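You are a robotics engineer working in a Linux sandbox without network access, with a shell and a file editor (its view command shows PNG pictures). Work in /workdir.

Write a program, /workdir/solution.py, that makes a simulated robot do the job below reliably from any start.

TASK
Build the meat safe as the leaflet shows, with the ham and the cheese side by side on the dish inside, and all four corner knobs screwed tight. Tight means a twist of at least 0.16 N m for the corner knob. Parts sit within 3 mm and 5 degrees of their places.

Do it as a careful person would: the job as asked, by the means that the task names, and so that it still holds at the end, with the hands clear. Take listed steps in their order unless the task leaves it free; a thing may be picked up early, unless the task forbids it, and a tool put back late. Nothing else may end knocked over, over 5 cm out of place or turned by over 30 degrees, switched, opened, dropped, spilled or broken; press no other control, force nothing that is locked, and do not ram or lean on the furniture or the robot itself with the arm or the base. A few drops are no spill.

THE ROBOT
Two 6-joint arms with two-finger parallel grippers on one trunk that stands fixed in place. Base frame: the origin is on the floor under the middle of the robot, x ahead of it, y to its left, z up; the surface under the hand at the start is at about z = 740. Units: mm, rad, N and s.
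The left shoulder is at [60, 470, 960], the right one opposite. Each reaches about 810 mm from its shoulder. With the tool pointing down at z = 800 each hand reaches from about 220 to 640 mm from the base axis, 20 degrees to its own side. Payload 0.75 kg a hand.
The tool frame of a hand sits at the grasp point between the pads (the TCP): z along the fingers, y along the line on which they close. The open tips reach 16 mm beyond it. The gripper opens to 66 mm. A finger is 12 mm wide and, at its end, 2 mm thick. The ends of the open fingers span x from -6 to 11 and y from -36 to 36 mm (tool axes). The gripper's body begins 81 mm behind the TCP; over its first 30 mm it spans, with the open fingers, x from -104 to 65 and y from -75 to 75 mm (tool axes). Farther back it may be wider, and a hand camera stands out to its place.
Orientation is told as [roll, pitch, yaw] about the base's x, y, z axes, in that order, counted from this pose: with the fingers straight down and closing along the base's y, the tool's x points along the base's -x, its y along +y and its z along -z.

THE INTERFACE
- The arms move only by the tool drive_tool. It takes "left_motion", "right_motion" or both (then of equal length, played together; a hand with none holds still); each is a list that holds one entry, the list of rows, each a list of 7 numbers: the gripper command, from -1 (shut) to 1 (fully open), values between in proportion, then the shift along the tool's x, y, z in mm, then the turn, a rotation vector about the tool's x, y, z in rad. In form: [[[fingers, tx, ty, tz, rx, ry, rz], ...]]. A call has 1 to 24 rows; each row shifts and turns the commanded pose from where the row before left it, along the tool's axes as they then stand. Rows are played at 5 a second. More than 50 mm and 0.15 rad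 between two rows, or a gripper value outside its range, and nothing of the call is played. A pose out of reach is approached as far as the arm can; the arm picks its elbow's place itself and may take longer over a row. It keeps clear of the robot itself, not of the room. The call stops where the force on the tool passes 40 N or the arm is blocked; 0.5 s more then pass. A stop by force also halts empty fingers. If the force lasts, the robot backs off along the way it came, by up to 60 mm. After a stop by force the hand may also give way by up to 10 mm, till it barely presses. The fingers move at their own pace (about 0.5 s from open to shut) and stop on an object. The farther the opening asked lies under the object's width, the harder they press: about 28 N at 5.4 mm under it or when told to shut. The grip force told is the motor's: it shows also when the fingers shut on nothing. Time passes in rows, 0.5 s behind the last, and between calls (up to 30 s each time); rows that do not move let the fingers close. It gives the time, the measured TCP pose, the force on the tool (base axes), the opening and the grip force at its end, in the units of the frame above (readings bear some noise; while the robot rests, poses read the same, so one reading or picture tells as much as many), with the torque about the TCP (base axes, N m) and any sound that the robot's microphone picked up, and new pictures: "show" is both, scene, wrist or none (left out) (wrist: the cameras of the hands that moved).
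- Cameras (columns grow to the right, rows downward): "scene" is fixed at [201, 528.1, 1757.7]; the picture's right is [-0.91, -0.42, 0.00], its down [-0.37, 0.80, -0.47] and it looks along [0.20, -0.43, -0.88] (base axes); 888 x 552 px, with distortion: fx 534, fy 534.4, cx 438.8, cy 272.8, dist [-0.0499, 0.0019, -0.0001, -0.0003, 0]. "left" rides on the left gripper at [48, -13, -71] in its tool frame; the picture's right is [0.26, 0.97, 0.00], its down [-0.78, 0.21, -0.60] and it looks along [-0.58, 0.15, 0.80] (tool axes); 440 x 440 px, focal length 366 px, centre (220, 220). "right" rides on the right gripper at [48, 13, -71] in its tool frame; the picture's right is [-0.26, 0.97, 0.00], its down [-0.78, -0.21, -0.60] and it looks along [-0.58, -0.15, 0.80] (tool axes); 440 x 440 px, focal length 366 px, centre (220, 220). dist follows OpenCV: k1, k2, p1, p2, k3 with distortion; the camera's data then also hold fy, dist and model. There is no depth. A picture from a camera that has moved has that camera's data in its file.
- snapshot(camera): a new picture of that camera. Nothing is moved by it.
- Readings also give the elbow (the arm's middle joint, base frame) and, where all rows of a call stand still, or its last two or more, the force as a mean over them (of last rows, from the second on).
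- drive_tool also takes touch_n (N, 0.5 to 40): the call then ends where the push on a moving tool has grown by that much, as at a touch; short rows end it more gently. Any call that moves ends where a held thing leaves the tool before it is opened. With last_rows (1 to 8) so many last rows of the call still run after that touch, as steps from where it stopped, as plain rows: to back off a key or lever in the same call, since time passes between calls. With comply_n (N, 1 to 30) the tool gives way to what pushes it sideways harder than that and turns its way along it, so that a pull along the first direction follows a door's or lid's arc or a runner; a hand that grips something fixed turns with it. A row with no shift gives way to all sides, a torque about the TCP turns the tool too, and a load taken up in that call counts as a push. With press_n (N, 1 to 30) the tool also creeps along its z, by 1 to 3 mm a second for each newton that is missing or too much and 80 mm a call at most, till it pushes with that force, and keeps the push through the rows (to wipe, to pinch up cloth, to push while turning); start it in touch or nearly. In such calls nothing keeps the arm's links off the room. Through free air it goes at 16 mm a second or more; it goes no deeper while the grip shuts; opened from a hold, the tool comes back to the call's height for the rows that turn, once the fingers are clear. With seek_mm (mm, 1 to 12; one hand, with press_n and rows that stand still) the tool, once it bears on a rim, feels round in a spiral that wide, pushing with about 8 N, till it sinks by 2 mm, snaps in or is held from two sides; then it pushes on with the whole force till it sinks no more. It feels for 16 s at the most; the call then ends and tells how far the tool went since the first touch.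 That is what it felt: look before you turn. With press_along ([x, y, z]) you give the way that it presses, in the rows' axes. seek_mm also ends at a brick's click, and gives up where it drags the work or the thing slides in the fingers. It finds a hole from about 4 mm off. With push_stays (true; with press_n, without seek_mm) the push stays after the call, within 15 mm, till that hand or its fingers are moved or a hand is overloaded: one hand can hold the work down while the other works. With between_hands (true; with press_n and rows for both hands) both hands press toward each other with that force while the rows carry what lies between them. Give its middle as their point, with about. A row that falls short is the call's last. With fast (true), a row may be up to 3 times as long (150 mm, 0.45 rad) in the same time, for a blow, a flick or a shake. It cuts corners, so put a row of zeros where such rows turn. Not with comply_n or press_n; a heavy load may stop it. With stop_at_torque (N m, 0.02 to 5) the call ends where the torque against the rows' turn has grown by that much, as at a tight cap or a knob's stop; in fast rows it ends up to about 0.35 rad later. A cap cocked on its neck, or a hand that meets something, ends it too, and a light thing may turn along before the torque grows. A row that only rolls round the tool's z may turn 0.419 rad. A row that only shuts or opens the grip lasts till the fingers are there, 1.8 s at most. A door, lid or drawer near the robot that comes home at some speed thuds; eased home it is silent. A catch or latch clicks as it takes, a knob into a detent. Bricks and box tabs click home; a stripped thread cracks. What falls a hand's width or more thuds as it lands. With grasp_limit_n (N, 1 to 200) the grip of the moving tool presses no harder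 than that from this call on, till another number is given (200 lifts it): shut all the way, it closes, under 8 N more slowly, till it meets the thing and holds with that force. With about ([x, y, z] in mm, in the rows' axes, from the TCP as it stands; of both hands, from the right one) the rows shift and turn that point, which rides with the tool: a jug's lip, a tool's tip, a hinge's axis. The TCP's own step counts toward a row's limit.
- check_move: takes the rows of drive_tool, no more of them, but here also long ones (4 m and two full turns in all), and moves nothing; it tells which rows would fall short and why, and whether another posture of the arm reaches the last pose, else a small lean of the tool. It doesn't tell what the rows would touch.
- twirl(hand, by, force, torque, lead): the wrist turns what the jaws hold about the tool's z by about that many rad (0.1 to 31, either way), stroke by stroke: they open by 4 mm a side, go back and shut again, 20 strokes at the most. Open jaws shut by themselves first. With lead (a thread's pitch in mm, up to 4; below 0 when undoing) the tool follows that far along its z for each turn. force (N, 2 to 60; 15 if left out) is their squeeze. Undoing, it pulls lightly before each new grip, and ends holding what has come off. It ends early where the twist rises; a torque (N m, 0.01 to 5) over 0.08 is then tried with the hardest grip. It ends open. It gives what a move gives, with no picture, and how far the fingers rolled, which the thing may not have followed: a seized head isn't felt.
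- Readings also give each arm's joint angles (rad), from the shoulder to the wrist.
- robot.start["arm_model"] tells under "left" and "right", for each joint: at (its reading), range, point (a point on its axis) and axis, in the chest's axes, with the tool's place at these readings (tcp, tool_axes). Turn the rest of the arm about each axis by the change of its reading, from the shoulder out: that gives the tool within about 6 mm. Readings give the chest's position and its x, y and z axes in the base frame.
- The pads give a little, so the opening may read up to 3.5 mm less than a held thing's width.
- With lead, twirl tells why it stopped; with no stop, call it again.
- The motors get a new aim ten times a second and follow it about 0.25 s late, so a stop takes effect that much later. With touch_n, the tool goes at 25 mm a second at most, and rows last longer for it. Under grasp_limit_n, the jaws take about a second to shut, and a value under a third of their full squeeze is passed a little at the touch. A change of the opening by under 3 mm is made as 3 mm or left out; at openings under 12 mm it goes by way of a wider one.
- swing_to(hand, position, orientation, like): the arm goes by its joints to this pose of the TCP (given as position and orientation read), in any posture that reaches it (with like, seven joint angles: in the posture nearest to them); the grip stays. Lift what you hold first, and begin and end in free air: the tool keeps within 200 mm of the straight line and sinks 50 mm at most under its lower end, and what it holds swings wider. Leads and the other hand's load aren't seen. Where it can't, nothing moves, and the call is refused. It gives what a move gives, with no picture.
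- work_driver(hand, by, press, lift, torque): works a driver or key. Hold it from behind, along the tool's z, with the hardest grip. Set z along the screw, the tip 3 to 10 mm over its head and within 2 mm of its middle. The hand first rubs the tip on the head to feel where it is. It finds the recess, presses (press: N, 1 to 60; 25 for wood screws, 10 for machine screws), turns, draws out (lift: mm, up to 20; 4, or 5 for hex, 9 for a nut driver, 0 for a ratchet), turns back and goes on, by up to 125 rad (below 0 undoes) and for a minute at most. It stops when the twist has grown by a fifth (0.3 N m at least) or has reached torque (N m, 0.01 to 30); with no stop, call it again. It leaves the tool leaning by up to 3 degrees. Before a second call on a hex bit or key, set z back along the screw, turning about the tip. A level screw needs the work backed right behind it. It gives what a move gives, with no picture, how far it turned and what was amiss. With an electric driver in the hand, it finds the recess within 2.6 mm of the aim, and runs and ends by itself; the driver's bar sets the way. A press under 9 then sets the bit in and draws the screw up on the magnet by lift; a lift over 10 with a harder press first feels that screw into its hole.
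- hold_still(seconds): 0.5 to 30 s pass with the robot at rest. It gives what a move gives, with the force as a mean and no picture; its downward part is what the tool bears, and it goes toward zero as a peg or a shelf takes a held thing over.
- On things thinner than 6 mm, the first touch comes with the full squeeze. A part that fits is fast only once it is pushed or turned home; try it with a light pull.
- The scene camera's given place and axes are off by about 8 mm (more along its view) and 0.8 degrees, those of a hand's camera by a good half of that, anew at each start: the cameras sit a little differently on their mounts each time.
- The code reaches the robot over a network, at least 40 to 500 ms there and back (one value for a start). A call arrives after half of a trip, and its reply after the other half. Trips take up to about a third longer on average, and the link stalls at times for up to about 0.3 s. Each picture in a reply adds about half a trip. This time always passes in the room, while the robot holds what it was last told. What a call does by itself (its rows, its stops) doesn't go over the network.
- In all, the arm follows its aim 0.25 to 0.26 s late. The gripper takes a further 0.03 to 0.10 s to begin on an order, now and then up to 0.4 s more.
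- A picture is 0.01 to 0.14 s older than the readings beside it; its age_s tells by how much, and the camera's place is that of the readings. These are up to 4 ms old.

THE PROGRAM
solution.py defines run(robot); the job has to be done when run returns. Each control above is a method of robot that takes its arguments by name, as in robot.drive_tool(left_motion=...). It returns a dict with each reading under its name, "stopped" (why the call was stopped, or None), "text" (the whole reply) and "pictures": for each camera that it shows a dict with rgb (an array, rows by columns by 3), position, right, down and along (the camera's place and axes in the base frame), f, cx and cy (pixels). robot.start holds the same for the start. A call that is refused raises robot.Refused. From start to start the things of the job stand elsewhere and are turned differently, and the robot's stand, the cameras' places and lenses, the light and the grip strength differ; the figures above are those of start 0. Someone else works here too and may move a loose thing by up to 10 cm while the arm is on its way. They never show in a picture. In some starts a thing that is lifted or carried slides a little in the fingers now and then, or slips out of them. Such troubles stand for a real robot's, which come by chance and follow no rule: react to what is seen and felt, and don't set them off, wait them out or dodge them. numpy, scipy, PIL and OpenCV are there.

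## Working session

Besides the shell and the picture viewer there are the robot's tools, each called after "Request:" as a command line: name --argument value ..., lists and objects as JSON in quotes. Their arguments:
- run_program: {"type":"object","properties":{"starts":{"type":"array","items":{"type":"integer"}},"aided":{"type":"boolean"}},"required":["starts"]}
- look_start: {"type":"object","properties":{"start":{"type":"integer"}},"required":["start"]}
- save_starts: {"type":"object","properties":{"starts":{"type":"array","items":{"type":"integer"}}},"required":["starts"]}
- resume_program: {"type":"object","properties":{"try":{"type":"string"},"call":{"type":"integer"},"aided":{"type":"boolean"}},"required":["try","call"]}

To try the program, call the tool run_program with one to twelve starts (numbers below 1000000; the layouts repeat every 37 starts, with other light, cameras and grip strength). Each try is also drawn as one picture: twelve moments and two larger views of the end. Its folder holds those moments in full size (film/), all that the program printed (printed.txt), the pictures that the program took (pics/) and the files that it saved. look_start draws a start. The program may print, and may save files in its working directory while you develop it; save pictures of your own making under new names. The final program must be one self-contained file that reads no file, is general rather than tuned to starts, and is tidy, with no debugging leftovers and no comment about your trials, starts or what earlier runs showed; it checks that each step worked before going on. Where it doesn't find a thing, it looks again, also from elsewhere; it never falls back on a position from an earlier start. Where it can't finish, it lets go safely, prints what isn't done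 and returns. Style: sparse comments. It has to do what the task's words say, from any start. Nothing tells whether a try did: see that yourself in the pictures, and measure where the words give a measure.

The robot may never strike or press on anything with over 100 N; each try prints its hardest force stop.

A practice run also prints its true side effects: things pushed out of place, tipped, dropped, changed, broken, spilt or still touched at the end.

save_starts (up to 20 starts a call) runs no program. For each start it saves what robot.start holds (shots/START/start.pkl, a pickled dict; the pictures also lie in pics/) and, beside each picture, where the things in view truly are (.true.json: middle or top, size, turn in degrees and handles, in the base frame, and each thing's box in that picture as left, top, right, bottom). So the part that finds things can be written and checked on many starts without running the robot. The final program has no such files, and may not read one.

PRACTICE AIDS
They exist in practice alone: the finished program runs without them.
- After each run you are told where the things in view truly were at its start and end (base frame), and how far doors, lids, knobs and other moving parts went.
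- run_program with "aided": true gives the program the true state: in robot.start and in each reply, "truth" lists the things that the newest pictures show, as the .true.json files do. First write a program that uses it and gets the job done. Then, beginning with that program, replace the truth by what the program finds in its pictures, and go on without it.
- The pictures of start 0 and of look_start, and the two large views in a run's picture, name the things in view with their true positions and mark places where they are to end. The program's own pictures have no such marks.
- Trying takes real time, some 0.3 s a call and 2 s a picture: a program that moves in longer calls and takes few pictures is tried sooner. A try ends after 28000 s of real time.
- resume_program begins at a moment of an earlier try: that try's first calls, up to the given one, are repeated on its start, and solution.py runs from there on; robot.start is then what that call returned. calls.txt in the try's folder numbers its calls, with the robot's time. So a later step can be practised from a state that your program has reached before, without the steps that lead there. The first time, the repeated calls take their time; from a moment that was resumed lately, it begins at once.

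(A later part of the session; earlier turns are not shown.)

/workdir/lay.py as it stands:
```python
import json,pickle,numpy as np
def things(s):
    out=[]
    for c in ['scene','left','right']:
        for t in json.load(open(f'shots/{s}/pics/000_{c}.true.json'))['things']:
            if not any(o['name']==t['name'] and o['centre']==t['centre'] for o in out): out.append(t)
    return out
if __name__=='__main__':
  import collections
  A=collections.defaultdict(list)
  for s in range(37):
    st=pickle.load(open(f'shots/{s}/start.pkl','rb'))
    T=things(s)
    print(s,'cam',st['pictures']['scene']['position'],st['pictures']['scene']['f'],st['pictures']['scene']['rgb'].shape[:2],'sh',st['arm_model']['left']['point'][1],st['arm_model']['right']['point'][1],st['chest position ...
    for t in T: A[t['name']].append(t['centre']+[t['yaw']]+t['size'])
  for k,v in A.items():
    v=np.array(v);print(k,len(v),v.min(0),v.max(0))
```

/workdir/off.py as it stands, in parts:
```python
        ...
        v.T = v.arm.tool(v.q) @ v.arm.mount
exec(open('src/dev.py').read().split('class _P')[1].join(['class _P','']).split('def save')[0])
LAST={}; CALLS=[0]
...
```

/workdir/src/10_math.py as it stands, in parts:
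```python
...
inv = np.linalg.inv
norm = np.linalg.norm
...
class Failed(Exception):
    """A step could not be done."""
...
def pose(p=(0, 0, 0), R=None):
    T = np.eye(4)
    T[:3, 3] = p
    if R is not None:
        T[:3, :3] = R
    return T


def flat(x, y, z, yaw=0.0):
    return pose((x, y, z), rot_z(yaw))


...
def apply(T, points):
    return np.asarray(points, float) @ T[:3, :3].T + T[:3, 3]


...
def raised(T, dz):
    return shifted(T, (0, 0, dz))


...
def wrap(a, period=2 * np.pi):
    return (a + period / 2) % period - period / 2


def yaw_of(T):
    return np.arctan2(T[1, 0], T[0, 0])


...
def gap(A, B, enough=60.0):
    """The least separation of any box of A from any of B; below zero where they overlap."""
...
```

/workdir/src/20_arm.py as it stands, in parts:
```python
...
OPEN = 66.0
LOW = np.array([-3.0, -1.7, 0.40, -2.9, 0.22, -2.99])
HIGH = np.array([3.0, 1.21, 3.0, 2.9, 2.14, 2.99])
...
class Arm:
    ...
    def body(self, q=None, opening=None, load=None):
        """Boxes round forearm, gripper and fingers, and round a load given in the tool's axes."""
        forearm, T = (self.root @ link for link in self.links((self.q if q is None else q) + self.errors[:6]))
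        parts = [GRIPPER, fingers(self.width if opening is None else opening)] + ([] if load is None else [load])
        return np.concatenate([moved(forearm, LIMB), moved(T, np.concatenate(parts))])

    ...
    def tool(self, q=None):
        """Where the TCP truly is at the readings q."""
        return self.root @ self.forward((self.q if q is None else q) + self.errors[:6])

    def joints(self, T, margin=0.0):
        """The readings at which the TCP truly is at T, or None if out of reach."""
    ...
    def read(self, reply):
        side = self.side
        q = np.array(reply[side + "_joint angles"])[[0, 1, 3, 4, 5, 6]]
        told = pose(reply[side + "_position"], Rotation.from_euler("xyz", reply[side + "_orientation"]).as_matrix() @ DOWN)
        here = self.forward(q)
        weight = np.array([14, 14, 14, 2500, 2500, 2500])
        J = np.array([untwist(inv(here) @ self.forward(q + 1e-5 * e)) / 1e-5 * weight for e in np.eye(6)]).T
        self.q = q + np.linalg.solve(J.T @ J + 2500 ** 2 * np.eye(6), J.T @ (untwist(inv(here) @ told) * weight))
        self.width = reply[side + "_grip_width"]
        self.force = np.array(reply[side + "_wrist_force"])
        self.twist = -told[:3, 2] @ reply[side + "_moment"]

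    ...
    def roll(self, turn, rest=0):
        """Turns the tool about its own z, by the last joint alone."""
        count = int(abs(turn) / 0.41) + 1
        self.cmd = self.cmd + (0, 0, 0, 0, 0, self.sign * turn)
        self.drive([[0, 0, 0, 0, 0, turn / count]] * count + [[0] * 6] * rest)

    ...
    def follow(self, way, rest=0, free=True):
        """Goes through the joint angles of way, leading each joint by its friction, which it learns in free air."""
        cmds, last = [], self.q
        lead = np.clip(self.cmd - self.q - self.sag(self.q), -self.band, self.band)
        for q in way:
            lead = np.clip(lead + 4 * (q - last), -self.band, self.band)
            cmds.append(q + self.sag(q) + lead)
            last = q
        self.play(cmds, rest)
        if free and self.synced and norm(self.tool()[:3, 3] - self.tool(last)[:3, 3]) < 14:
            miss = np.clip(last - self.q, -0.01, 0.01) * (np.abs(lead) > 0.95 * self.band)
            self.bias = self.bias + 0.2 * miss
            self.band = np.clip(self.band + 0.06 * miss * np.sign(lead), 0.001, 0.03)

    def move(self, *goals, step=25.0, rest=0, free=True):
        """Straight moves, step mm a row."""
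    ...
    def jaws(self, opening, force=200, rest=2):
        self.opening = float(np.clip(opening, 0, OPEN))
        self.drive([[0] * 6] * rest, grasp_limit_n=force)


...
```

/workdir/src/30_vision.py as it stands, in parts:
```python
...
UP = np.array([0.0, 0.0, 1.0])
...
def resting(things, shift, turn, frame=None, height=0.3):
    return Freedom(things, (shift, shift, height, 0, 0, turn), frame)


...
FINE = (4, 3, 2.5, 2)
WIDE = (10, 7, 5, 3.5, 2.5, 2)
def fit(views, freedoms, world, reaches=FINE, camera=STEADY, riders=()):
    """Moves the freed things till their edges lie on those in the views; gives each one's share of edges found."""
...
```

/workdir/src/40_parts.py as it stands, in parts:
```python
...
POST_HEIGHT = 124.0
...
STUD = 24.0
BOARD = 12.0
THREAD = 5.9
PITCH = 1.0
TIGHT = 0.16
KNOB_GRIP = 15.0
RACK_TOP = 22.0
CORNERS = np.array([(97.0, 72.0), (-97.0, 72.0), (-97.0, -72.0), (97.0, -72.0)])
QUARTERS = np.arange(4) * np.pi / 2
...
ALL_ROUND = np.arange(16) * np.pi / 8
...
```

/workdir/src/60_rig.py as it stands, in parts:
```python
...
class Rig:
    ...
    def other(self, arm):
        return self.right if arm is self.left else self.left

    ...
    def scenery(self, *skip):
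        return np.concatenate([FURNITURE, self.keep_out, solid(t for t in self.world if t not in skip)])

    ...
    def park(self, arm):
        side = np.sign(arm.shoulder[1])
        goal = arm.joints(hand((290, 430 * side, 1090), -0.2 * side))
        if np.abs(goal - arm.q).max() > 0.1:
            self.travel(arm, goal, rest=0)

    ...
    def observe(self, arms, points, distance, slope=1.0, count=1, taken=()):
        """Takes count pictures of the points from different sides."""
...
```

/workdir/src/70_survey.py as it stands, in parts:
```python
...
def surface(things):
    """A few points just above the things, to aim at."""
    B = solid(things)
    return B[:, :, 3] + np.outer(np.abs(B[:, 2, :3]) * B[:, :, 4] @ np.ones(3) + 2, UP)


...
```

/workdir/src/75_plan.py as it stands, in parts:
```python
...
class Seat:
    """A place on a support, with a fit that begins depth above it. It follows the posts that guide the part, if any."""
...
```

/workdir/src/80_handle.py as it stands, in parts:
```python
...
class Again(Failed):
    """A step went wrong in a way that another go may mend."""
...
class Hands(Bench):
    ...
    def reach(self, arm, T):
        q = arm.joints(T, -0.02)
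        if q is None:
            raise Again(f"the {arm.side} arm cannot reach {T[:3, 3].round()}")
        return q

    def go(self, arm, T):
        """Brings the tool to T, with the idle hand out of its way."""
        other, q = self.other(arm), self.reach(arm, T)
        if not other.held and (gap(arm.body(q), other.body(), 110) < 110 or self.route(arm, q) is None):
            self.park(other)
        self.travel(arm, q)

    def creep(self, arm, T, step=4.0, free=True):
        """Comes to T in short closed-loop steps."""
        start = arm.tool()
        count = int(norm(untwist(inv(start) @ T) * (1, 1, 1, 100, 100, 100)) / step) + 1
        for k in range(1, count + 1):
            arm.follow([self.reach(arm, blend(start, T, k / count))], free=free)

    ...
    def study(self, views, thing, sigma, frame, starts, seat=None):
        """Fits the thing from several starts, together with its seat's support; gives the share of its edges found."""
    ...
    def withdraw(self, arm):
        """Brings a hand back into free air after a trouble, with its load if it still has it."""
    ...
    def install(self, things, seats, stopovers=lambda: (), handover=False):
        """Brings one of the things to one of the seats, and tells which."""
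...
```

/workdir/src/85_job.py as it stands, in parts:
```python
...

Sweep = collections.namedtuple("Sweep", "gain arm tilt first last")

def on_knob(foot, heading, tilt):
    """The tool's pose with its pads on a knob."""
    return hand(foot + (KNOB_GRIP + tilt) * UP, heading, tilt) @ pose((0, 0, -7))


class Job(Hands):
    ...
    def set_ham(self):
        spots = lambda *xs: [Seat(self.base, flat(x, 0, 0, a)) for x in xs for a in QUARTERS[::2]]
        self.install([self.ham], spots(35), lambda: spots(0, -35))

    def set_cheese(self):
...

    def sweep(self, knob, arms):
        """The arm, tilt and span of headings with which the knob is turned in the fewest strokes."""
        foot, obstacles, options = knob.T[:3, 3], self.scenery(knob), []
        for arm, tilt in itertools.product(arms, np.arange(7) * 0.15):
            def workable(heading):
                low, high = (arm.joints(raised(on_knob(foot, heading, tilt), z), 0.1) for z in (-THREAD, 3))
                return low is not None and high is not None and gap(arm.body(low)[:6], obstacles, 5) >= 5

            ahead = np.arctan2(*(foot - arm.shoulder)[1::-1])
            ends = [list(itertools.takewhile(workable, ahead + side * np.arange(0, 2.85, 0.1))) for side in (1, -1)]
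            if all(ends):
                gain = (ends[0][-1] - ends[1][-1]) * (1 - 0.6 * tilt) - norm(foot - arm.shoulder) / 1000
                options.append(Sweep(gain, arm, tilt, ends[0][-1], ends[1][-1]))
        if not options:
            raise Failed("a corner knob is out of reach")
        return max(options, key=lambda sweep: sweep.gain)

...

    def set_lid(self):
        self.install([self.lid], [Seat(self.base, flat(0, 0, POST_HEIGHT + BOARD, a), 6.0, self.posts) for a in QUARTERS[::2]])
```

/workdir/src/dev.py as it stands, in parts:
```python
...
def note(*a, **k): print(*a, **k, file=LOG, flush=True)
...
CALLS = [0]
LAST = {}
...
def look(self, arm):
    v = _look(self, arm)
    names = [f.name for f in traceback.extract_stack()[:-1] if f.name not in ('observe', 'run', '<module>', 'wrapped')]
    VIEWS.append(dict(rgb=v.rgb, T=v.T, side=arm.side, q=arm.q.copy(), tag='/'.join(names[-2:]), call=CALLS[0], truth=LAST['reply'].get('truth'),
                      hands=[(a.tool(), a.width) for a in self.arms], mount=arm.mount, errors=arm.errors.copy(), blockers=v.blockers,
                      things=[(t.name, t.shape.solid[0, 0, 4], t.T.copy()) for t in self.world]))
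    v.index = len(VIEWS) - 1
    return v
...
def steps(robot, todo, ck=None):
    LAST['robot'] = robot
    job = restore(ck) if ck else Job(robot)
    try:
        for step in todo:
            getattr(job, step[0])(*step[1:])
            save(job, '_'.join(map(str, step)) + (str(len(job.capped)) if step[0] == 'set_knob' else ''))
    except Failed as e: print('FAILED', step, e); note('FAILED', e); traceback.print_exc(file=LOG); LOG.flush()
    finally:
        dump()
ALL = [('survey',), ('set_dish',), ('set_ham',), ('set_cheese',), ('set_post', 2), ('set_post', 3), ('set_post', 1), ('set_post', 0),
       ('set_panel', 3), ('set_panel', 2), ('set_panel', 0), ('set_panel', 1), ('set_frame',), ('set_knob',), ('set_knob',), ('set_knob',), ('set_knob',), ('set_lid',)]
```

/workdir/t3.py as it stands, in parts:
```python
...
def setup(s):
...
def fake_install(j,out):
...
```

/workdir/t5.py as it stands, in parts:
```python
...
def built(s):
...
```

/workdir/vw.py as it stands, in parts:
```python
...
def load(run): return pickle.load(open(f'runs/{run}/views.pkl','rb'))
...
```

```bash
cd /workdir; cat > d3.py <<'E'
import pickle,numpy as np,glob
np.set_printoptions(suppress=True, precision=3, linewidth=200)
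R=[]
for f in sorted(glob.glob('runs/*/servo.pkl')):
    S=pickle.load(open(f,'rb'))
    for s in S:
        if s['cmd'][2]<0.8: R.append((int(f[5:8]),s['cmd'][2],s['q'][2],s['q0'][2],len(s['way']),s['rest']))
R=np.array(R)
for lo in np.arange(0.38,0.8,0.03):
    for new in (0,1):
        m=(R[:,1]>=lo)&(R[:,1]<lo+0.03)&((R[:,0]==29)==new)
        if m.any(): print(f'{lo:.2f}',new,m.sum(),'q-cmd',np.percentile(R[m,2]-R[m,1],[0,25,50,75,100]),'qmin',R[m,2].min().round(3))
E
python3 d3.py
```

```text
0.44 1 38 q-cmd [0.057 0.076 0.087 0.093 0.104] qmin 0.511
0.47 1 30 q-cmd [0.021 0.043 0.054 0.063 0.09 ] qmin 0.515
0.50 1 18 q-cmd [0.007 0.021 0.027 0.036 0.065] qmin 0.52
0.53 0 5 q-cmd [0.012 0.016 0.025 0.031 0.05 ] qmin 0.559
0.56 0 2 q-cmd [-0.015 -0.004  0.007  0.018  0.028] qmin 0.547
0.59 0 16 q-cmd [-0.027  0.004  0.017  0.023  0.036] qmin 0.569
0.62 0 14 q-cmd [-0.005  0.012  0.021  0.03   0.035] qmin 0.626
0.65 0 24 q-cmd [-0.001  0.01   0.019  0.028  0.038] qmin 0.661
0.68 0 17 q-cmd [-0.014 -0.002  0.01   0.025  0.033] qmin 0.679
0.71 0 17 q-cmd [-0.014 -0.006  0.007  0.008  0.028] qmin 0.698
0.74 0 19 q-cmd [-0.035  0.007  0.013  0.022  0.033] qmin 0.712
0.77 0 42 q-cmd [-0.012 -0.001  0.003  0.018  0.032] qmin 0.773
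```

```bash
cd /workdir; python3 -c "
import pickle
s=pickle.load(open('shots/25/start.pkl','rb'))
print(s['arm_model']['right'])
"; cat > d3.py <<'E'
import pickle,numpy as np,glob
np.set_printoptions(suppress=True, precision=3, linewidth=200)
S=pickle.load(open('runs/029_start25/servo.pkl','rb'))
for s in S:
    if s['cmd'][2]<0.6: print(s['call'],s['who'][:5],s['cmd'],s['q'])
E
python3 d3.py | awk 'NR%3==0'
```

```text
{'at': [0.71122, 0.1494, 0.0, 1.58493, 0.00017, 1.4282, 0.70668], 'range': [[-3.05433, 3.05433], [-1.81514, 1.22173], [0.0, 0.0], [0.03491, 3.10669], [-3.05433, 3.05433], [-1.8326, 2.19911], [-3.05433, 3.05433]], 'point': [[60.0, -470.0, -48.0], [60.0, -470.0, 0.0], [60.0, -470.0, 0.0], [138.4, -402.4, 287.8], [287.9, -273.6, 255.3], [362.7, -209.2, 239.0], [361.0, -210.6, 134.3]], 'axis': [[0.0, 0.0, 1.0], [-0.6528, 0.7576, 0.0], [0.0, 0.0, 0.0], [-0.6528, 0.7576, 0.0], [0.7475, 0.6441, -0.1628], [-0.6527, 0.7576, 0.0001], [-0.0159, -0.0135, -0.9998]], 'slides': [False, False, False, False, False, False, False], 'tcp': [359.6, -211.9, 39.3], 'tool_axes': [[-0.9999, -0.0037, 0.0152], [-0.0039, 0.9999, -0.0135], [-0.0151, -0.0135, -0.9998]]}
765 creep [ 0.724  1.007  0.5    0.737  1.353 -1.297] [ 0.723  1.017  0.528  0.737  1.347 -1.312]
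773 orbit [ 0.716  1.009  0.488  0.743  1.359 -1.302] [ 0.721  1.     0.543  0.735  1.338 -1.307]
781 orbit [ 1.135  1.004  0.505 -0.697  1.35   1.255] [ 1.128  1.009  0.541 -0.686  1.338  1.249]
786 creep [ 0.719  0.985  0.505  0.742  1.352 -1.304] [ 0.72   1.015  0.538  0.737  1.346 -1.31 ]
793 orbit [ 1.135  1.002  0.508 -0.697  1.347  1.254] [ 1.128  1.01   0.535 -0.69   1.342  1.246]
798 creep [ 0.721  0.982  0.509  0.743  1.349 -1.301] [ 0.72   1.017  0.534  0.74   1.347 -1.312]
806 orbit [ 0.716  1.003  0.502  0.746  1.35  -1.31 ] [ 0.719  0.992  0.567  0.741  1.325 -1.321]
814 orbit [ 1.135  1.004  0.507 -0.695  1.346  1.255] [ 1.128  1.003  0.556 -0.689  1.328  1.258]
819 creep [ 0.717  1.013  0.491  0.738  1.356 -1.295] [ 0.722  1.006  0.543  0.739  1.342 -1.313]
828 creep [ 0.72   1.015  0.49   0.739  1.358 -1.294] [ 0.721  1.011  0.536  0.735  1.346 -1.309]
836 orbit [ 0.717  1.016  0.488  0.744  1.357 -1.303] [ 0.721  0.999  0.56   0.737  1.333 -1.319]
840 creep [ 0.722  1.019  0.483  0.744  1.361 -1.301] [ 0.72   1.01   0.539  0.737  1.348 -1.312]
849 creep [ 0.72   1.025  0.471  0.743  1.363 -1.291] [ 0.721  1.014  0.534  0.735  1.342 -1.314]
857 orbit [ 0.718  1.026  0.467  0.744  1.366 -1.297] [ 0.721  1.005  0.55   0.741  1.333 -1.314]
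865 orbit [ 1.135  1.025  0.474 -0.697  1.362  1.266] [ 1.128  1.023  0.517 -0.693  1.351  1.269]
870 creep [ 0.717  0.988  0.507  0.739  1.348 -1.296] [ 0.722  1.001  0.567  0.734  1.326 -1.311]
879 creep [ 0.719  1.033  0.458  0.738  1.37  -1.29 ] [ 0.721  1.01   0.542  0.738  1.342 -1.316]
887 orbit [ 0.717  1.037  0.454  0.743  1.372 -1.296] [ 0.721  1.03   0.511  0.738  1.356 -1.309]
891 creep [ 0.725  1.006  0.461  0.737  1.368 -1.292] [ 0.721  1.01   0.532  0.738  1.346 -1.312]
900 creep [ 0.72   1.034  0.458  0.737  1.368 -1.289] [ 0.721  1.013  0.546  0.741  1.335 -1.321]
908 orbit [ 0.717  1.035  0.454  0.742  1.371 -1.295] [ 0.721  1.012  0.541  0.738  1.34  -1.311]
916 orbit [ 1.135  1.032  0.464 -0.7    1.364  1.278] [ 1.13   1.007  0.553 -0.7    1.331  1.295]
921 creep [ 0.718  1.018  0.459  0.739  1.368 -1.289] [ 0.722  1.018  0.527  0.74   1.348 -1.31 ]
929 orbit [ 0.717  1.031  0.461  0.741  1.365 -1.301] [ 0.722  1.005  0.55   0.735  1.335 -1.323]
937 orbit [ 1.135  1.033  0.462 -0.701  1.361  1.278] [ 1.131  1.018  0.539 -0.704  1.335  1.293]
942 creep [ 0.72   1.04   0.449  0.741  1.368 -1.288] [ 0.721  1.024  0.521  0.737  1.346 -1.309]
951 creep [ 0.719  1.037  0.455  0.742  1.365 -1.3  ] [ 0.721  1.011  0.555  0.742  1.327 -1.325]
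959 orbit [ 0.717  1.038  0.451  0.743  1.367 -1.299] [ 0.721  1.005  0.555  0.738  1.33  -1.324]
```

```bash
cd /workdir; python3 - <<'E'
s=open('src/20_arm.py').read()
s=s.replace('LOW = np.array([-3.0, -1.7, 0.40,','LOW = np.array([-3.0, -1.7, 0.52,')
s=s.replace('''        if free and self.synced and norm(''','''        if free and self.synced and last[2] > LOW[2] + 0.08 and norm(''')
s=s.replace('''        self.twist = -told[:3, 2] @ reply[side + "_moment"]''','''        self.twist = reply[side + "_moment"][2]''')
open('src/20_arm.py','w').write(s)
s=open('src/40_parts.py').read()
s=s.replace('KNOB_GRIP = 15.0','KNOB_GRIP = 15.5')
open('src/40_parts.py','w').write(s)
s=open('src/85_job.py').read()
a=s.index('    def sweep(self'); b=s.index('    def set_lid(self):')
new='''    def sweep(self, knob):
        """The arm, tilt and span of headings with which the knob is turned in the fewest strokes."""
        foot, obstacles, options = knob.T[:3, 3], self.scenery(knob), []
        for arm, tilt in itertools.product(self.arms, np.arange(7) * 0.15):
            def workable(heading):
                low, high = (arm.joints(raised(on_knob(foot, heading, tilt), z), 0.1) for z in (-THREAD, 3))
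                return low is not None and high is not None and gap(arm.body(low)[:6], obstacles, 5) >= 5

            ahead = np.arctan2(*(foot - arm.shoulder)[1::-1])
            ends = [list(itertools.takewhile(workable, ahead + side * np.arange(0, 2.85, 0.1))) for side in (1, -1)]
            if all(ends) and arm.joints(on_knob(foot, ahead, tilt) @ pose((0, 0, -30)), 0.03) is not None:
                gain = (ends[0][-1] - ends[1][-1]) * (1 - 0.6 * tilt) - norm(foot - arm.shoulder) / 1000
                options.append(Sweep(gain, arm, tilt, ends[0][-1], ahead, ends[1][-1]))
        if not options:
            raise Failed("a corner knob is out of reach")
        return max(options, key=lambda sweep: sweep.gain)

    def orbit(self, sweep, foot, heading, free=True):
        """Swings the tool round the upright axis through foot."""
        arm = sweep.arm
        start = sweep.ahead + wrap(yaw_of(arm.tool() @ flat(0, 0, 0, np.pi / 2)) - np.pi / 2 - sweep.ahead)
        if sweep.tilt:
            headings = np.linspace(start, heading, int(abs(heading - start) / 0.135) + 2)[1:]
            arm.follow([self.reach(arm, on_knob(foot, h, sweep.tilt)) for h in headings], free=free)
        else:
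            arm.roll(start - heading)

    def stroke(self, sweep, knob, twists, turn):
        """Grips the knob and turns it by what turn() says, as far as the sweep goes; notes the twists felt."""
        arm, heading = sweep.arm, sweep.first
        grasp = lambda: on_knob(knob.T[:3, 3], heading, sweep.tilt)
        self.orbit(sweep, knob.T[:3, 3], heading)
        fit([self.look(arm)], [resting([knob], 1.5, 0, height=0.05)], self.world, FINE)
        for _ in range(3):
            if norm((arm.tool() - grasp())[:3, 3]) > 1.7:
                self.creep(arm, grasp())
        arm.jaws(0, rest=4)
        if abs(arm.width - knob.shape.width + 1) > 3:
            raise Again("a corner knob was not between the fingers")
        miss = (arm.tool() - grasp())[:3, 3]
        foot = knob.T[:3, 3] + (miss[2] - PITCH) * UP
        if not sweep.tilt:
            arm.follow([self.reach(arm, raised(arm.tool(), -PITCH))], free=False)
        n = len(twists)
        while turn() and heading - turn() > sweep.last - 0.01 and norm((arm.tool() - grasp())[:2, 3] - miss[:2]) < 3.5:
            heading -= turn()
            self.orbit(sweep, foot, heading, free=False)
            twists.append(arm.twist)
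        note('   stroke', np.round(twists[n:], 2), 'miss', miss, 'drift', (arm.tool() - grasp())[:3, 3] - miss, 'grip', LAST['reply'][arm.side + '_gripper_force'])
        knob.T = raised(knob.T, -min(PITCH * (sweep.first - heading) / 2 / np.pi, self.knob_gap(knob)))
        arm.jaws(knob.shape.opening)

    def screw_down(self, sweep, knob):
        """Spins the knob nearly down, then feels it home; gives the twist that it bears."""
        def gently():
            firm = np.array(twists) > 0.15
            return 0 if firm.sum() > 5 or np.sum(np.array(twists) > 0.28) > 1 else 0.1 if firm[-2:].any() else 0.3

        spin, twists = 2 * np.pi * (self.knob_gap(knob) / PITCH - 0.6), []
        count = int(np.ceil(spin / (sweep.first - sweep.last)))
        for k in range(count):
            self.stroke(sweep, knob, twists, lambda: spin / count * (len(twists) <= k))
            if max(twists, default=0) > 0.2:
                break
        for _ in range(10):
            if gently():
                self.stroke(sweep, knob, twists, gently)
        return np.mean(sorted(twists)[-2:]) - np.median([0.06] + [twist for twist in twists if twist < 0.13])

    def knob_gap(self, knob):
        return apply(inv(self.frame.T), knob.T[:3, 3])[2]

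    def tighten(self, knob, seat):
        knob.T = raised(knob.T, THREAD - self.knob_gap(knob))
        for _ in range(5):
            sweep = self.sweep(knob)
            arm, twist, start = sweep.arm, 0.0, on_knob(knob.T[:3, 3], sweep.ahead, sweep.tilt)
            note('SWEEP', arm.side, round(sweep.tilt, 2), round(sweep.first - sweep.last, 1), 'call', CALLS[0])
            try:
                self.park(self.other(arm))
                arm.opening = knob.shape.opening
                self.go(arm, start @ pose((0, 0, -30)))
                fit([self.look(arm)], [resting([knob], 2, 0, height=0.05)], self.world, WIDE)
                arm.move(on_knob(knob.T[:3, 3], sweep.ahead, sweep.tilt) @ pose((0, 0, -3)), step=6)
                twist = self.screw_down(sweep, knob)
                self.orbit(sweep, knob.T[:3, 3], sweep.ahead)
                arm.move(arm.tool() @ pose((0, 0, -30)), step=6)
            except (Again, Stopped) as trouble:
                note('TROUBLE', trouble)
                arm.jaws(knob.shape.opening, rest=4)
                self.withdraw(arm)
            views = [self.look(arm)] + self.observe([self.other(arm)], surface([knob]), 230, 0.5)
            if self.study(views, knob, (1, 1, 2, 0.003, 0.003, 0), knob.T, [(0, 0, z, 0, 0, 0) for z in (0, 3, -3, 6)], seat) < 0.4:
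                return False
            note('   twist', round(twist, 3), 'gap', round(self.knob_gap(knob), 2))
            if twist > TIGHT + 0.02 and self.knob_gap(knob) < 1.8:
                return True
        raise Failed("a corner knob does not get tight")

    def set_knob(self, corner):
        def stopovers():
            ledge = [flat(x, y, POST_HEIGHT + BOARD) for x, y in ((-96, 0), (-35, 71), (35, 71), (-35, -71))]
            return [Seat(self.base, T @ flat(0, 0, 0, a)) for T in ledge for a in QUARTERS]

        loose = [knob for knob in self.knobs if knob not in self.capped.values()]
        place = flat(*CORNERS[corner], POST_HEIGHT + BOARD + THREAD)
        seats = [Seat(self.base, place @ flat(0, 0, 0, a), STUD - BOARD - THREAD, [self.corners[corner]]) for a in ALL_ROUND]
        knob = self.install(loose, seats, stopovers)
        if not self.tighten(knob, seats[0]):
            raise Failed("a corner knob is not on its stud")
        self.capped[corner] = knob

'''
s=s[:a]+new+s[b:]
s=s.replace('"gain arm tilt first last"','"gain arm tilt first ahead last"')
open('src/85_job.py','w').write(s)
s=open('src/dev.py').read()
s=s.replace("""('set_knob',), ('set_knob',), ('set_knob',), ('set_knob',)""","""('set_knob', 3), ('set_knob', 2), ('set_knob', 0), ('set_knob', 1)""")
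s=s.replace(""" + (str(len(job.capped)) if step[0] == 'set_knob' else ''))""",")")
open('src/dev.py','w').write(s)
E
cat > d2.py <<'E'
from t5 import *
import math
for s in eval(sys.argv[1]):
    j=built(s); out=[]; t0=time.time()
    K=[t for t in things(s) if 'knob' in t['name']]
    for k,t in zip(j.knobs,K): k.T=flat(*t['centre'][:2],740); j.world.append(k)
    for k,d in zip(j.knobs[len(K):],[(0,-440),(60,-440),(-60,-440),(120,-440)]): k.T=flat(*(j.base.T[:2,3]+d),740); j.world.append(k)
    fake_install(j,out)
    def tighten(k,seat):
        w=j.sweep(k); out[-1]+=f' {w.arm.side[0]}{w.tilt:.2f}/{w.first-w.last:.1f} '; k.T=raised(k.T,-5.9); return True
    j.tighten=tighten
    for c in (3,2,0,1): j.set_knob(c)
    j.set_lid()
    print(s,'|'.join(out),f'{time.time()-t0:.0f}s',flush=True)
E
(python3 d2.py "range(0,37,2)" > o1.txt &  python3 d2.py "range(1,37,2)" > o2.txt; wait); cat o1.txt o2.txt | sort -n
```

```text
0 r+11 4.1+l+00 0.2 l0.00/5.6 |r+20 0.9 r0.30/2.2 |r+34 3.3 l0.00/5.6 |r+11 0.5 r0.00/5.6 |r+29 0.9 11s
1 r+46 2.9 l0.00/5.6 |r+11 0.5 r0.00/5.6 |r+34 2.4 l0.00/5.6 |r+11 0.6 r0.00/5.6 |r+20 0.4 3s
2 r+46 2.9 l0.00/5.6 |r+11 0.5 r0.00/5.6 |r+34 1.9 l0.00/5.6 |r+11 0.6 r0.00/5.6 |--NONE--lid[1059, 700]y100 3s
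3 r+34 1.3 l0.00/5.6 |r+11 0.5 r0.00/5.6 |r+11 1.4 l0.00/5.6 |r+00 0.5 r0.00/5.6 |r+20 0.2 2s
4 r+11 4.1+l+00 0.2 l0.00/5.6 |r+20 0.7 r0.45/2.2 |r+40 2.0 l0.00/5.6 |r+11 0.6 r0.00/5.6 |r+29 0.5 9s
5 r+34 1.9 l0.30/2.6 |r+00 0.5 r0.00/5.6 |r+20 1.0 l0.00/5.6 |r+11 0.6 r0.00/5.6 |r+11 0.1 2s
6 r+11 4.3+l+11 0.5 l0.00/5.6 |r+20 0.8 l0.45/2.2 |r+46 3.4 l0.00/5.6 |r+11 0.5 r0.00/5.6 |r+34 1.0 10s
7 r+11 4.2+l+00 0.3 l0.00/5.6 |r+20 0.7 r0.45/2.2 |r+40 1.6 l0.00/5.6 |r+00 0.4 r0.00/5.6 |r+29 0.8 15s
8 r+34 1.2 l0.15/2.8 |r+00 0.3 r0.00/5.6 |r+11 0.7 l0.00/5.6 |r+11 0.5 r0.00/5.6 |r+11 0.1 2s
9 r+40 1.6 l0.75/1.6 |r+11 0.6 r0.15/2.4 |r+11 0.7 r0.30/2.6 |r+00 0.2 r0.00/5.6 |r+20 0.2 2s
10 r+34 1.3 l0.30/2.6 |r+00 0.4 r0.00/5.6 |r+20 0.7 l0.00/5.6 |r+11 0.5 r0.00/5.6 |r+29 1.1 2s
11 r+40 1.9 l0.15/3.0 |r+11 0.5 r0.00/5.6 |r+29 1.0 l0.00/5.6 |r+11 0.6 r0.00/5.6 |r+11 0.2 2s
12 r+46 2.5 l0.00/5.6 |r+20 0.7 r0.30/2.4 |r+29 1.0 l0.00/5.6 |r+00 0.3 r0.00/5.6 |r+29 0.5 2s
13 r+52 3.9 l0.00/5.6 |r+11 0.6 r0.30/2.8 |r+34 2.0 l0.00/5.6 |r+11 0.5 r0.00/5.6 |r+29 0.5 8s
14 r+34 1.3 l0.45/2.4 |r+00 0.4 r0.00/5.6 |r+20 0.7 l0.00/5.6 |r+11 0.5 r0.00/5.6 |r+20 0.3 1s
15 r+11 4.3+l+11 0.5 l0.00/5.6 |r+20 0.7 r0.30/2.2 |r+40 2.0 l0.00/5.6 |r+00 0.3 r0.00/5.6 |--NONE--lid[1075, 736]y-113 13s
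16 r+46 2.5 l0.15/2.4 |r+11 0.5 r0.15/2.6 |r+29 1.3 l0.00/5.6 |r+00 0.4 r0.00/5.6 |r+29 1.0 1s
17 r+20 4.4+l+00 0.2 l0.00/5.6 |r+40 1.4 l0.75/2.0 |r+46 2.9 l0.00/5.6 |r+11 0.5 r0.15/3.2 |r+34 1.8 9s
18 r+29 1.0 r0.60/2.2 |r+00 0.2 r0.00/5.6 |r+11 0.5 r0.00/5.6 |r+11 0.6 r0.00/5.6 |r+29 0.9 2s
19 r+52 3.7 l0.30/2.6 |r+20 0.7 r0.45/2.4 |r+34 1.4 l0.00/5.6 |r+00 0.2 r0.00/5.6 |r+29 0.5 5s
20 r+34 1.3 l0.00/5.6 |r+00 0.4 r0.00/5.6 |r+20 0.7 l0.00/5.6 |r+00 0.2 r0.00/5.6 |r+29 0.7 2s
21 r+00 4.2+l+11 0.7 l0.00/5.6 |r+11 0.5 r0.00/5.6 |r+40 2.1 l0.00/5.6 |r+11 0.6 r0.00/5.6 |r+34 1.2 9s
22 r+11 4.3+l+11 0.5 l0.00/5.6 |r+20 0.8 l0.45/2.2 |r+11 4.4+l+11 0.5 l0.00/5.6 |r+11 0.5 l0.00/5.6 |r+34 0.9 12s
23 r+52 3.7 l0.00/5.6 |r+20 0.7 r0.45/2.4 |r+34 1.6 l0.00/5.6 |r+11 0.5 r0.00/5.6 |r+20 0.4 7s
24 r+34 1.3 l0.45/2.2 |r+00 0.4 r0.00/5.6 |r+20 0.7 l0.00/5.6 |r+11 0.7 r0.00/5.6 |r+11 0.1 2s
25 r+34 1.2 l0.15/2.8 |r+00 0.2 r0.00/5.6 |r+11 0.6 l0.00/5.6 |r+11 0.5 r0.00/5.6 |r+11 0.1 2s
26 r+11 4.2+l+00 0.2 l0.00/5.6 |r+20 0.9 r0.45/2.0 |r+46 2.6 l0.00/5.6 |r+11 0.6 r0.00/5.6 |r+40 1.7 8s
27 r+11 4.3+l+11 0.5 l0.00/5.6 |r+20 0.7 r0.30/2.2 |r+40 2.2 l0.00/5.6 |r+11 0.7 r0.00/5.6 |r+34 1.1 18s
28 r+46 3.1 l0.00/5.6 |r+11 0.8 r0.15/2.6 |r+29 2.6 l0.00/5.6 |r+00 0.4 r0.00/5.6 |r+20 0.3 2s
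29 r+34 1.2 r0.60/1.4 |r+11 0.5 r0.00/5.6 |r+11 0.5 r0.15/3.0 |r+00 0.2 r0.00/5.6 |r+29 0.8 2s
30 r+34 1.2 l0.00/5.6 |r+00 0.4 r0.00/5.6 |r+20 0.7 l0.00/5.6 |r+11 0.7 r0.00/5.6 |r+11 0.1 2s
31 r+20 4.6+l+11 0.5 l0.15/3.4 |r+34 1.2 r0.60/1.6 |r+46 2.7 l0.00/5.6 |r+11 0.5 r0.00/5.6 |r+40 1.6 13s
32 r+52 3.7 l0.15/2.8 |r+20 0.7 r0.30/2.2 |r+34 1.3 l0.00/5.6 |r+00 0.2 r0.00/5.6 |r+34 1.1 6s
33 r+34 1.3 l0.30/2.4 |r+00 0.3 r0.00/5.6 |r+20 1.2 l0.00/5.6 |r+00 0.4 r0.00/5.6 |r+11 0.1 2s
34 r+34 1.4 l0.75/1.8 |r+11 0.7 r0.00/5.6 |r+11 0.7 r0.15/3.2 |r+00 0.2 r0.00/5.6 |r+29 0.8 2s
35 r+46 2.7 l0.00/5.6 |r+11 0.5 r0.15/2.6 |r+34 1.2 l0.00/5.6 |r+11 0.8 r0.00/5.6 |r+34 1.5 3s
36 r+40 1.8 l0.00/5.6 |r+00 0.4 r0.00/5.6 |r+34 1.2 l0.00/5.6 |r+11 0.7 r0.00/5.6 |r+34 1.7 3s
```

```bash
cd /workdir; python3 - <<'E'
s=open('src/85_job.py').read()
s=s.replace('''        spots = lambda *xs: [Seat(self.base, flat(x, 0, 0, a)) for x in xs for a in QUARTERS[::2]]
        self.install([self.ham], spots(35), lambda: spots(0, -35))
''','''        spots = lambda x, *turns: [Seat(self.base, flat(x, 0, 0, a + turn)) for a in QUARTERS[::2] for turn in turns]
        self.install([self.ham], spots(35, 0), lambda: spots(-35, 0) + spots(-15, 0, 0.5, -0.5, 1, -1, np.pi / 2))
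''')
open('src/85_job.py','w').write(s)
E
(python3 t3.py "range(0,37,2)" x > o1.txt &  python3 t3.py "range(1,37,2)" x > o2.txt; wait); cat o1.txt o2.txt | sort -n | cut -c1-250
```

```text
 0 [375.  69.] l+20 2.3|r+29L 7.1+l+00 0.7|r+11 0.2|l+34 1.4|l+00 0.0|l+00 0.8|l+00 0.0|l-20 0.6|l+46>-20 6.2|l+00 0.0|l+00 0.0|r+20 0.9 6s
 1 [359.  56.] l+11 0.9|r+20 4.0+l+11 0.6|r+11 0.1|l+34 1.5|l+00 0.0|l+20 0.3|l+00 0.0|l+11 0.8|l+52>-11 6.9|l+00 0.0|l+00 0.0|r+20 1.5 8s
 2 [369.  53.] l+11 1.1|r+11L 6.3+l+00 0.5|r+20 0.3|l+40 1.6|l+00 0.0|l+20 0.2|l+00 0.0|l-20 1.1|l-34>-11 7.4|l+00 0.0|l+00 0.0|r+20 1.3 7s
 3 [387. -38.] r+20L 3.2|r+29 1.9|r+00 0.1|r+40 2.0|l+11 0.1|l+29 2.1|l+00 0.0|l-29 2.3|l+46>-20 6.2|l-11 0.5|l+11 0.8|r+00 0.5 5s
 4 [398.  64.] l+20 2.4|r-29 5.0+l+00 0.4|r+20 0.2|l+40 1.6|l+00 0.0|l+11 0.1|l+00 0.0|l-20 1.0|l+46>-20 6.1|l+00 0.0|l+00 0.0|r+20 1.0 6s
 5 [369. -42.] r+11L 2.4|r+00 0.8|r+00 0.1|l+00 3.3+r+20 0.3|l+11 0.2|l+40 1.6|l+11 0.1|l-40 3.3|l-29>+29 7.1|l-11 0.4|l+11 0.6|r+00 0.5 6s
 6 [367.  94.] l+00 0.7|r+40 5.6+l+00 0.7|r+20 0.2|l-20 1.2|l+00 0.0|l+00 0.6|l+20 0.3|l+20 0.4|l+20 1.3|l+00 0.0|l+00 0.0|r+20 1.5 5s
 7 [401.  52.] l+11 1.9|r+34L 6.4|r+20 0.2|l+40 1.8|l+00 0.0|l+20 1.2|l+00 0.0|l-20 1.1|l-29>+34 6.7|l+00 0.0|l+00 0.1|r+20 0.9 3s
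 8 [374. -49.] l+29L 3.8|r+20 1.0|r+11 0.1|r+52 2.9|l+11 0.1|l+34 1.9|l+00 0.0|l-34 2.7|l+46>-20 5.9|l+11 0.5|l+11 0.8|r+00 0.5 3s
 9 [479. -91.] r+29 4.3|r+11 0.6|r+00 0.1|r+40 2.4|r+46 2.6|l+20 3.5+r+11 0.2|l+29 1.8|l-20>+40 8.1|l+34>-29 6.3|l+29>-40 7.2|l-34 2.8|r+00 0.5 4s
10 [391. -47.] r+20L 2.8|r+11 0.8|r+00 0.1|l+00 3.1+r+11 0.1|l+20 0.2|l+40 1.6|l+00 0.0|l-40 3.0|l+34>-29 6.1|l+11 0.5|l-20 0.9|r+00 0.5 6s
11 [396.  -5.] l+11L 2.5|r+20 1.1|r+00 0.0|l+52 3.2|l+11 0.1|l+29 1.4|l+00 0.0|l-34 2.1|l+34>-29 5.7|l+00 0.3|l+11 0.4|r+11 0.7 5s
12 [416.  -1.] r+34L 3.6|r+20 1.5|r+11 0.1|l+00 3.5+r+29 0.5|l+11 0.1|l+29 1.7|l+00 0.0|l-29 2.6|l+29>-20 7.3|l+00 0.3|l+11 0.6|r+11 0.7 6s
13 [362.  60.] l+00 1.0|r+11 3.6+l+00 0.4|r+29 0.6|l+34 1.4|l+00 0.0|l+00 1.2|l+00 0.0|l-20 0.6|l-40>-11 6.3|l+00 0.0|l+00 0.0|r-29 1.5 5s
14 [393. -45.] r+34 3.2|r+11 0.6|r+11 0.1|r+40 1.8|l+20 0.5|l+34 1.5|l+00 0.0|l+40 4.3|l+46>-20 5.8|l+11 0.5|l-20 0.7|r+00 0.5 6s
15 [413.  53.] l+11L 3.0|r-40 7.4+l+11 0.6|r+20 0.2|l+40 2.2|l+11 0.1|l-11 0.5|l+11 0.1|l-29 1.9|l+40>-20 6.6|l+00 0.0|l+00 0.1|r+20 1.1 7s
16 [424.  -7.] r-29L 3.6|r+29L 2.7|r+11 0.1|l+00 3.5+r+29 0.5|l+11 0.2|l+34 1.4|l+00 0.0|l-34 4.1|l+34>-29 6.4|l-11 0.4|l-20 0.6|r+11 0.7 7s
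17 [431. 105.] l+29 2.2|--NONE--ham[788, 740]y16|r+29 0.6|l+34 1.5|l+00 0.0|l+00 1.0|l+20 0.2|l+11 0.9|l+29>-40 7.4|l+00 0.0|l+00 0.0|r-34 2.4 3s
18 [ 399. -107.] l+29L 4.0|r+29 1.2|r+00 0.1|r+20 1.3|r+34 1.5|l+11 3.2+r+00 0.1|l+11 0.1|l+40>-20 5.4|l+34>-29 5.8|l-29 1.4|l-29 1.6|r+00 0.5 8s
19 [442.   7.] l+29 3.6|r+29 2.2|r+20 0.2|l+00 3.8+r+34 0.8|l+11 0.2|l+29 1.7|l+00 0.0|l-40 2.6|l+46>-20 5.8|l-11 0.5|l-20 0.6|r+11 0.8 9s
20 [380. -35.] r+11L 2.7|r+11 0.6|r+29 1.7|r+52 2.7|l+11 0.1|l+34 1.5|l+11 0.1|l-29 1.9|l+46>-20 5.8|l-11 0.4|l+20 0.6|r+00 0.5 4s
21 [380.  57.] l+29 1.8|r+40L 6.4+l+11 0.6|r+11 0.1|l+34 1.8|l+00 0.0|l+11 0.1|l+00 0.0|l-20 1.3|l+52>-11 6.4|l+00 0.0|l+00 0.0|r+20 1.2 7s
22 [376. 104.] l+00 0.5|r+29 4.6+l+11 0.6|r+20 0.2|l-20 1.3|l+00 0.0|l+00 0.1|l+11 0.1|l+11 0.4|l+11 0.8|l+00 0.0|l+00 0.0|r+20 1.7 9s
23 [368.  56.] l+11L 2.5|r+20 2.9|r+29 0.8|l+29 1.4|l+00 0.0|l+11 0.2|l+00 0.0|l+11 0.5|l-40>-11 6.7|l+00 0.0|l+00 0.0|r+11 0.9 3s
24 [395. -46.] r+29 2.6|r+20 0.9|r+11 0.1|r+40 1.7|l+20 0.6|l+29 2.0|l+00 0.0|l+34>-29 6.2|l+29>-20 7.3|l+11 0.5|l+11 0.8|r+00 0.5 5s
25 [378. -47.] r+20 2.3|r+20 0.9|r+20 0.2|r+40 1.9|l+11 0.1|l+34 0.9|l+00 0.0|l-34 2.1|l+34>-29 5.8|l+11 0.5|l+11 0.8|r+00 0.5 5s
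26 [379.  90.] l+00 0.7|r+29L 5.9+l+00 0.7|r+46 2.9|l+29 1.3|l+00 0.0|l+11 0.1|l+00 0.0|l+11 0.4|l-29 1.9|l+00 0.0|l+00 0.0|r+20 1.3 4s
27 [404.  55.] l+11 1.6|r+29 4.1+l+00 0.4|r+11 0.1|l+40 2.0|l+00 0.0|l-11 0.4|l+00 0.0|l-20 1.5|l+46>-20 5.8|l+00 0.0|l+00 0.0|r+20 1.0 5s
28 [357.  51.] l+11 1.5|r+34 5.3+l+11 0.6|r+20 0.2|l+34 1.5|l+00 0.0|l+20 0.4|l+00 0.0|l+20 0.5|l+46>-20 5.6|l+00 0.0|l+00 0.0|r+20 0.9 5s
29 [ 460. -110.] r+20L 4.1|r+20 1.5|r+11 0.1|r+46 2.7|r+40 1.5|l+20 3.3+r+11 0.1|l+29 0.9|l+34>-29 5.3|l+46>-20 5.6|l-40 2.7|l-40 2.6|r+00 0.5 4s
30 [360. -40.] r+11 1.5|r+00 0.5|r+00 0.1|r+34 1.4|l+00 0.3|l+29 2.2|l+00 0.0|l-29 1.6|l+46>-20 5.6|l+00 0.2|l+11 0.8|r+00 0.6 6s
31 [461.  71.] --NONE--dish[678, 805]y-92|--NONE--ham[853, 724]y6|r+29 0.6|l+46 2.8|l-11 0.4|l+20 0.2|l+00 0.0|l-34 2.1|l+34>-29 5.8|l+00 0.1|l+11 0.2|r-34 1.7 3s
32 [431.  19.] r+20L 5.2|r+29L 4.5|r+20 0.2|l+29 3.7+r+20 0.2|l+11 0.1|l+29 1.5|l+00 0.0|l-34 2.9|l+34>-29 7.0|l+00 0.3|l+20 0.4|r+20 0.9 5s
33 [391. -44.] r+29 3.0|r+11 0.6|r+11 0.1|r+40 1.7|l+11 0.6|l+29 2.0|l+00 0.0|l-40 3.1|l+46>-20 6.1|l+11 0.5|l+11 0.8|r+00 0.5 4s
34 [453. -98.] r+20 1.8|r+00 0.5|r+29 0.8|r+34 1.7|r+34 1.8|l+20 3.3+r+11 0.1|l+40 5.9+r+11 0.1|l+34>-29 6.1|l+46>-20 6.1|l-34 3.3|l-29 3.0|r+00 0.5 5s
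35 [402.  16.] l+00L 2.9|r+20L 4.2|r+11 0.1|l+46 2.6|l+00 0.2|l+20 1.4|l+00 0.0|l+20 2.1|l-29>+34 7.1|l+00 0.0|l+11 0.4|r+11 0.7 4s
36 [379.   7.] r+20 2.6|r+20 1.4|r+11 0.1|l+46 3.2|l+11 0.3|l-11 0.9|l+00 0.0|l-34 2.7|l+46>-20 7.0|l+00 0.1|l+11 0.2|r+11 0.7 3s
```

```bash
cd /workdir; cat a4.py; cat > d4.py <<'E'
from t3 import *
for s in range(37):
    j=setup(s); o=[]
    for th in (j.dish,j.ham,j.cheese,j.lid):
        a=min(j.arms,key=lambda a:norm((th.T[:3,3]-a.shoulder)[:2])); d=(th.T[:3,3]-a.shoulder)[:2]
        o.append(f"{th.name} {a.side[0]}{norm(d):.0f} off {np.degrees(wrap(yaw_of(th.T)+np.pi/2-np.arctan2(d[1],d[0]),np.pi)):4.0f}")
    print(s,' | '.join(o), j.lid.T[:2,3], j.ham.T[:2,3])
E
python3 d4.py; python3 a4.py "[17,31,2,15]"
```

```text
from off import *
from lay import things
ims=[]
for s in eval(sys.argv[1]):
    st=pickle.load(open(f'shots/{s}/start.pkl','rb')); p=st['pictures']['scene']; C=camera_pose(p)
    b=[t for t in things(s) if 'safe base' in t['name']][0]
    xs=np.arange(900,120,-2.); ys=np.arange(450,-850,-2.)
    P=np.stack([*np.meshgrid(xs,ys,indexing='ij'),np.full((len(xs),len(ys)),740.)],-1)
    L=apply(inv(C),P.reshape(-1,3)); K=np.array([[p['f'],0,p['cx']],[0,p.get('fy',p['f']),p['cy']],[0,0,1]])
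    uv=cv2.projectPoints(L,np.zeros(3),np.zeros(3),K,np.array(p.get('dist',[0]*5),float))[0].reshape(len(xs),len(ys),2).astype(np.float32)
    im=cv2.remap(p['rgb'],uv,None,cv2.INTER_LINEAR)
    cv2.circle(im,(int((450+470)/2),int((900-60)/2)),281,(0,255,255),1)
    cv2.putText(im,f"{s} {b['centre'][:2]} {b['yaw']}",(5,380),0,.5,(255,255,0),1)
    ims.append(im)
sheet(ims,3,'v/s.png',0.95)
0 dish l680 off   44 | ham r696 off   51 | cheese r602 off   75 | lid r564 off  -57 [ 621. -412.] [635. -78.]
1 dish l617 off   39 | ham r618 off  -41 | cheese r510 off  -32 | lid r587 off  -90 [ 631. -332.] [550. -94.]
2 dish l635 off   57 | ham r661 off   77 | cheese r630 off   64 | lid r700 off   -1 [ 747. -336.] [574. -55.]
3 dish l702 off  -51 | ham r656 off   29 | cheese r543 off  -48 | lid r623 off    2 [ 683. -458.] [ 637. -157.]
4 dish l682 off   37 | ham r647 off   47 | cheese r622 off  -66 | lid r612 off   -3 [ 667. -395.] [ 597. -109.]
5 dish r676 off  -12 | ham r573 off   86 | cheese r549 off  -30 | lid r587 off  -80 [ 647. -460.] [ 564. -197.]
6 dish l608 off   38 | ham l696 off  -81 | cheese r591 off   61 | lid r654 off   71 [ 692. -301.] [579.   6.]
7 dish l656 off   33 | ham r710 off   47 | cheese r611 off   40 | lid r666 off  -15 [ 721. -390.] [635. -54.]
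8 dish l718 off   67 | ham r605 off   56 | cheese r588 off   25 | lid r595 off   87 [ 652. -415.] [ 564. -136.]
9 dish r726 off  -25 | ham r587 off  -14 | cheese r560 off   76 | lid r628 off   21 [ 679. -573.] [ 612. -271.]
10 dish r696 off   36 | ham r609 off  -27 | cheese r560 off  -22 | lid r673 off   16 [ 732. -503.] [ 580. -153.]
11 dish l678 off   41 | ham r585 off  -19 | cheese r552 off   -6 | lid r539 off  -25 [ 598. -500.] [ 585. -211.]
12 dish r721 off   50 | ham r648 off   12 | cheese r561 off   81 | lid r646 off   72 [ 706. -478.] [ 651. -204.]
13 dish l616 off   31 | ham r587 off  -17 | cheese r649 off  -35 | lid r641 off   84 [ 688. -341.] [ 532. -121.]
14 dish l715 off   45 | ham r594 off   17 | cheese r574 off   53 | lid r631 off    1 [ 690. -505.] [ 597. -216.]
15 dish l698 off   26 | ham r710 off    9 | cheese r619 off  -38 | lid r736 off  -34 [ 782. -327.] [ 666. -100.]
16 dish r722 off  -48 | ham r659 off   43 | cheese r579 off  -13 | lid r658 off   42 [ 718. -472.] [ 632. -142.]
17 dish l675 off   36 | ham r740 off   70 | cheese r643 off  -33 | lid r674 off  -36 [ 708. -283.] [662. -39.]
18 dish l701 off   14 | ham r636 off  -33 | cheese r538 off  -43 | lid r676 off  -78 [ 734. -416.] [ 614. -158.]
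19 dish l716 off   32 | ham r671 off  -16 | cheese r608 off  -59 | lid r620 off   80 [ 680. -469.] [ 637. -127.]
20 dish r684 off  -20 | ham r591 off   20 | cheese r682 off  -39 | lid r664 off   -9 [ 722. -423.] [ 573. -176.]
21 dish l680 off  -44 | ham r692 off   42 | cheese r558 off   78 | lid r689 off  -58 [ 732. -320.] [634. -83.]
22 dish l600 off   33 | ham r651 off  -42 | cheese r554 off   63 | lid r593 off  -19 [ 643. -363.] [568. -63.]
23 dish l679 off   31 | ham r597 off   32 | cheese r669 off   61 | lid r553 off   83 [ 606. -381.] [ 557. -139.]
24 dish r693 off  -22 | ham r599 off   51 | cheese r565 off   80 | lid r550 off   76 [ 609. -497.] [ 595. -200.]
25 dish l675 off   42 | ham r617 off   18 | cheese r621 off   51 | lid r579 off  -27 [ 638. -431.] [ 574. -129.]
26 dish l611 off   35 | ham r646 off   69 | cheese r717 off   45 | lid r708 off   81 [ 749. -307.] [577. -83.]
27 dish l654 off   23 | ham r652 off    2 | cheese r539 off  -79 | lid r669 off   55 [ 708. -304.] [580. -77.]
28 dish l649 off   59 | ham r683 off   25 | cheese r612 off  -21 | lid r551 off  -85 [ 611. -471.] [617. -75.]
29 dish r724 off  -25 | ham r658 off    5 | cheese r568 off  -33 | lid r670 off  -73 [ 729. -437.] [ 660. -200.]
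30 dish r650 off  -27 | ham r494 off  -54 | cheese r480 off    5 | lid r555 off   68 [ 615. -464.] [ 486. -219.]
31 dish l678 off   31 | ham r724 off   66 | cheese r637 off   65 | lid r630 off   20 [ 688. -418.] [ 687. -108.]
32 dish l679 off   37 | ham r634 off   78 | cheese r606 off   34 | lid r692 off  -11 [ 751. -441.] [ 616. -166.]
33 dish l706 off   45 | ham r514 off  -25 | cheese r568 off   79 | lid r533 off    2 [ 592. -496.] [ 528. -258.]
34 dish r670 off  -36 | ham r531 off   89 | cheese r668 off   -7 | lid r672 off   56 [ 723. -578.] [ 577. -351.]
35 dish l678 off   32 | ham r663 off  -82 | cheese r533 off  -76 | lid r691 off   -6 [ 740. -346.] [ 634. -138.]
36 dish r691 off  -43 | ham r601 off  -24 | cheese r579 off  -34 | lid r682 off  -12 [ 734. -365.] [ 562. -140.]
```

```bash
cd /workdir; grep -n "BACK\|pose((0, 0, -" src/*.py | cut -c1-200
```

```text
src/75_plan.py:5:BACK = pose((0, 0, -60))
src/75_plan.py:30:    for T in (raised(tool, rise), tool, tool @ BACK):
src/75_plan.py:50:               for a, b in ((np.eye(4), np.eye(4)), (BACK, np.eye(4)), (np.eye(4), BACK)))
src/80_handle.py:89:            arm.move(arm.tool() @ BACK, step=12)
src/80_handle.py:98:        self.go(arm, thing.T @ entry @ BACK)
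src/80_handle.py:103:            arm.move(thing.T @ entry @ pose((0, 0, -back)), step=8)
src/80_handle.py:116:        self.travel(taker, self.reach(taker, thing.T @ second @ BACK))
src/80_handle.py:119:        taker.move(thing.T @ second @ pose((0, 0, -30)), step=10)
src/80_handle.py:121:        taker.move(thing.T @ second @ pose((0, 0, -12)), step=6)
src/80_handle.py:126:        giver.move(giver.tool() @ BACK, step=8, free=False)
src/80_handle.py:163:        arm.move(start @ pose((0, 0, -20)), step=5, free=False)
src/80_handle.py:164:        arm.move(start @ BACK, step=14)
src/80_handle.py:186:        arm.reserved = np.concatenate([arm.body(self.reach(arm, T), thing.shape.opening) for T in (last, last @ BACK)])
src/80_handle.py:216:        for way in (raised(arm.tool(), 25), arm.tool() @ pose((0, 0, -40)))[::1 if arm.held else -1]:
src/85_job.py:10:    return hand(foot + (KNOB_GRIP + tilt) * UP, heading, tilt) @ pose((0, 0, -7))
src/85_job.py:59:            if all(ends) and arm.joints(on_knob(foot, ahead, tilt) @ pose((0, 0, -30)), 0.03) is not None:
src/85_job.py:130:                self.go(arm, start @ pose((0, 0, -30)))
src/85_job.py:132:                arm.move(on_knob(knob.T[:3, 3], sweep.ahead, sweep.tilt) @ pose((0, 0, -3)), step=6)
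src/85_job.py:135:                arm.move(arm.tool() @ pose((0, 0, -30)), step=6)
```

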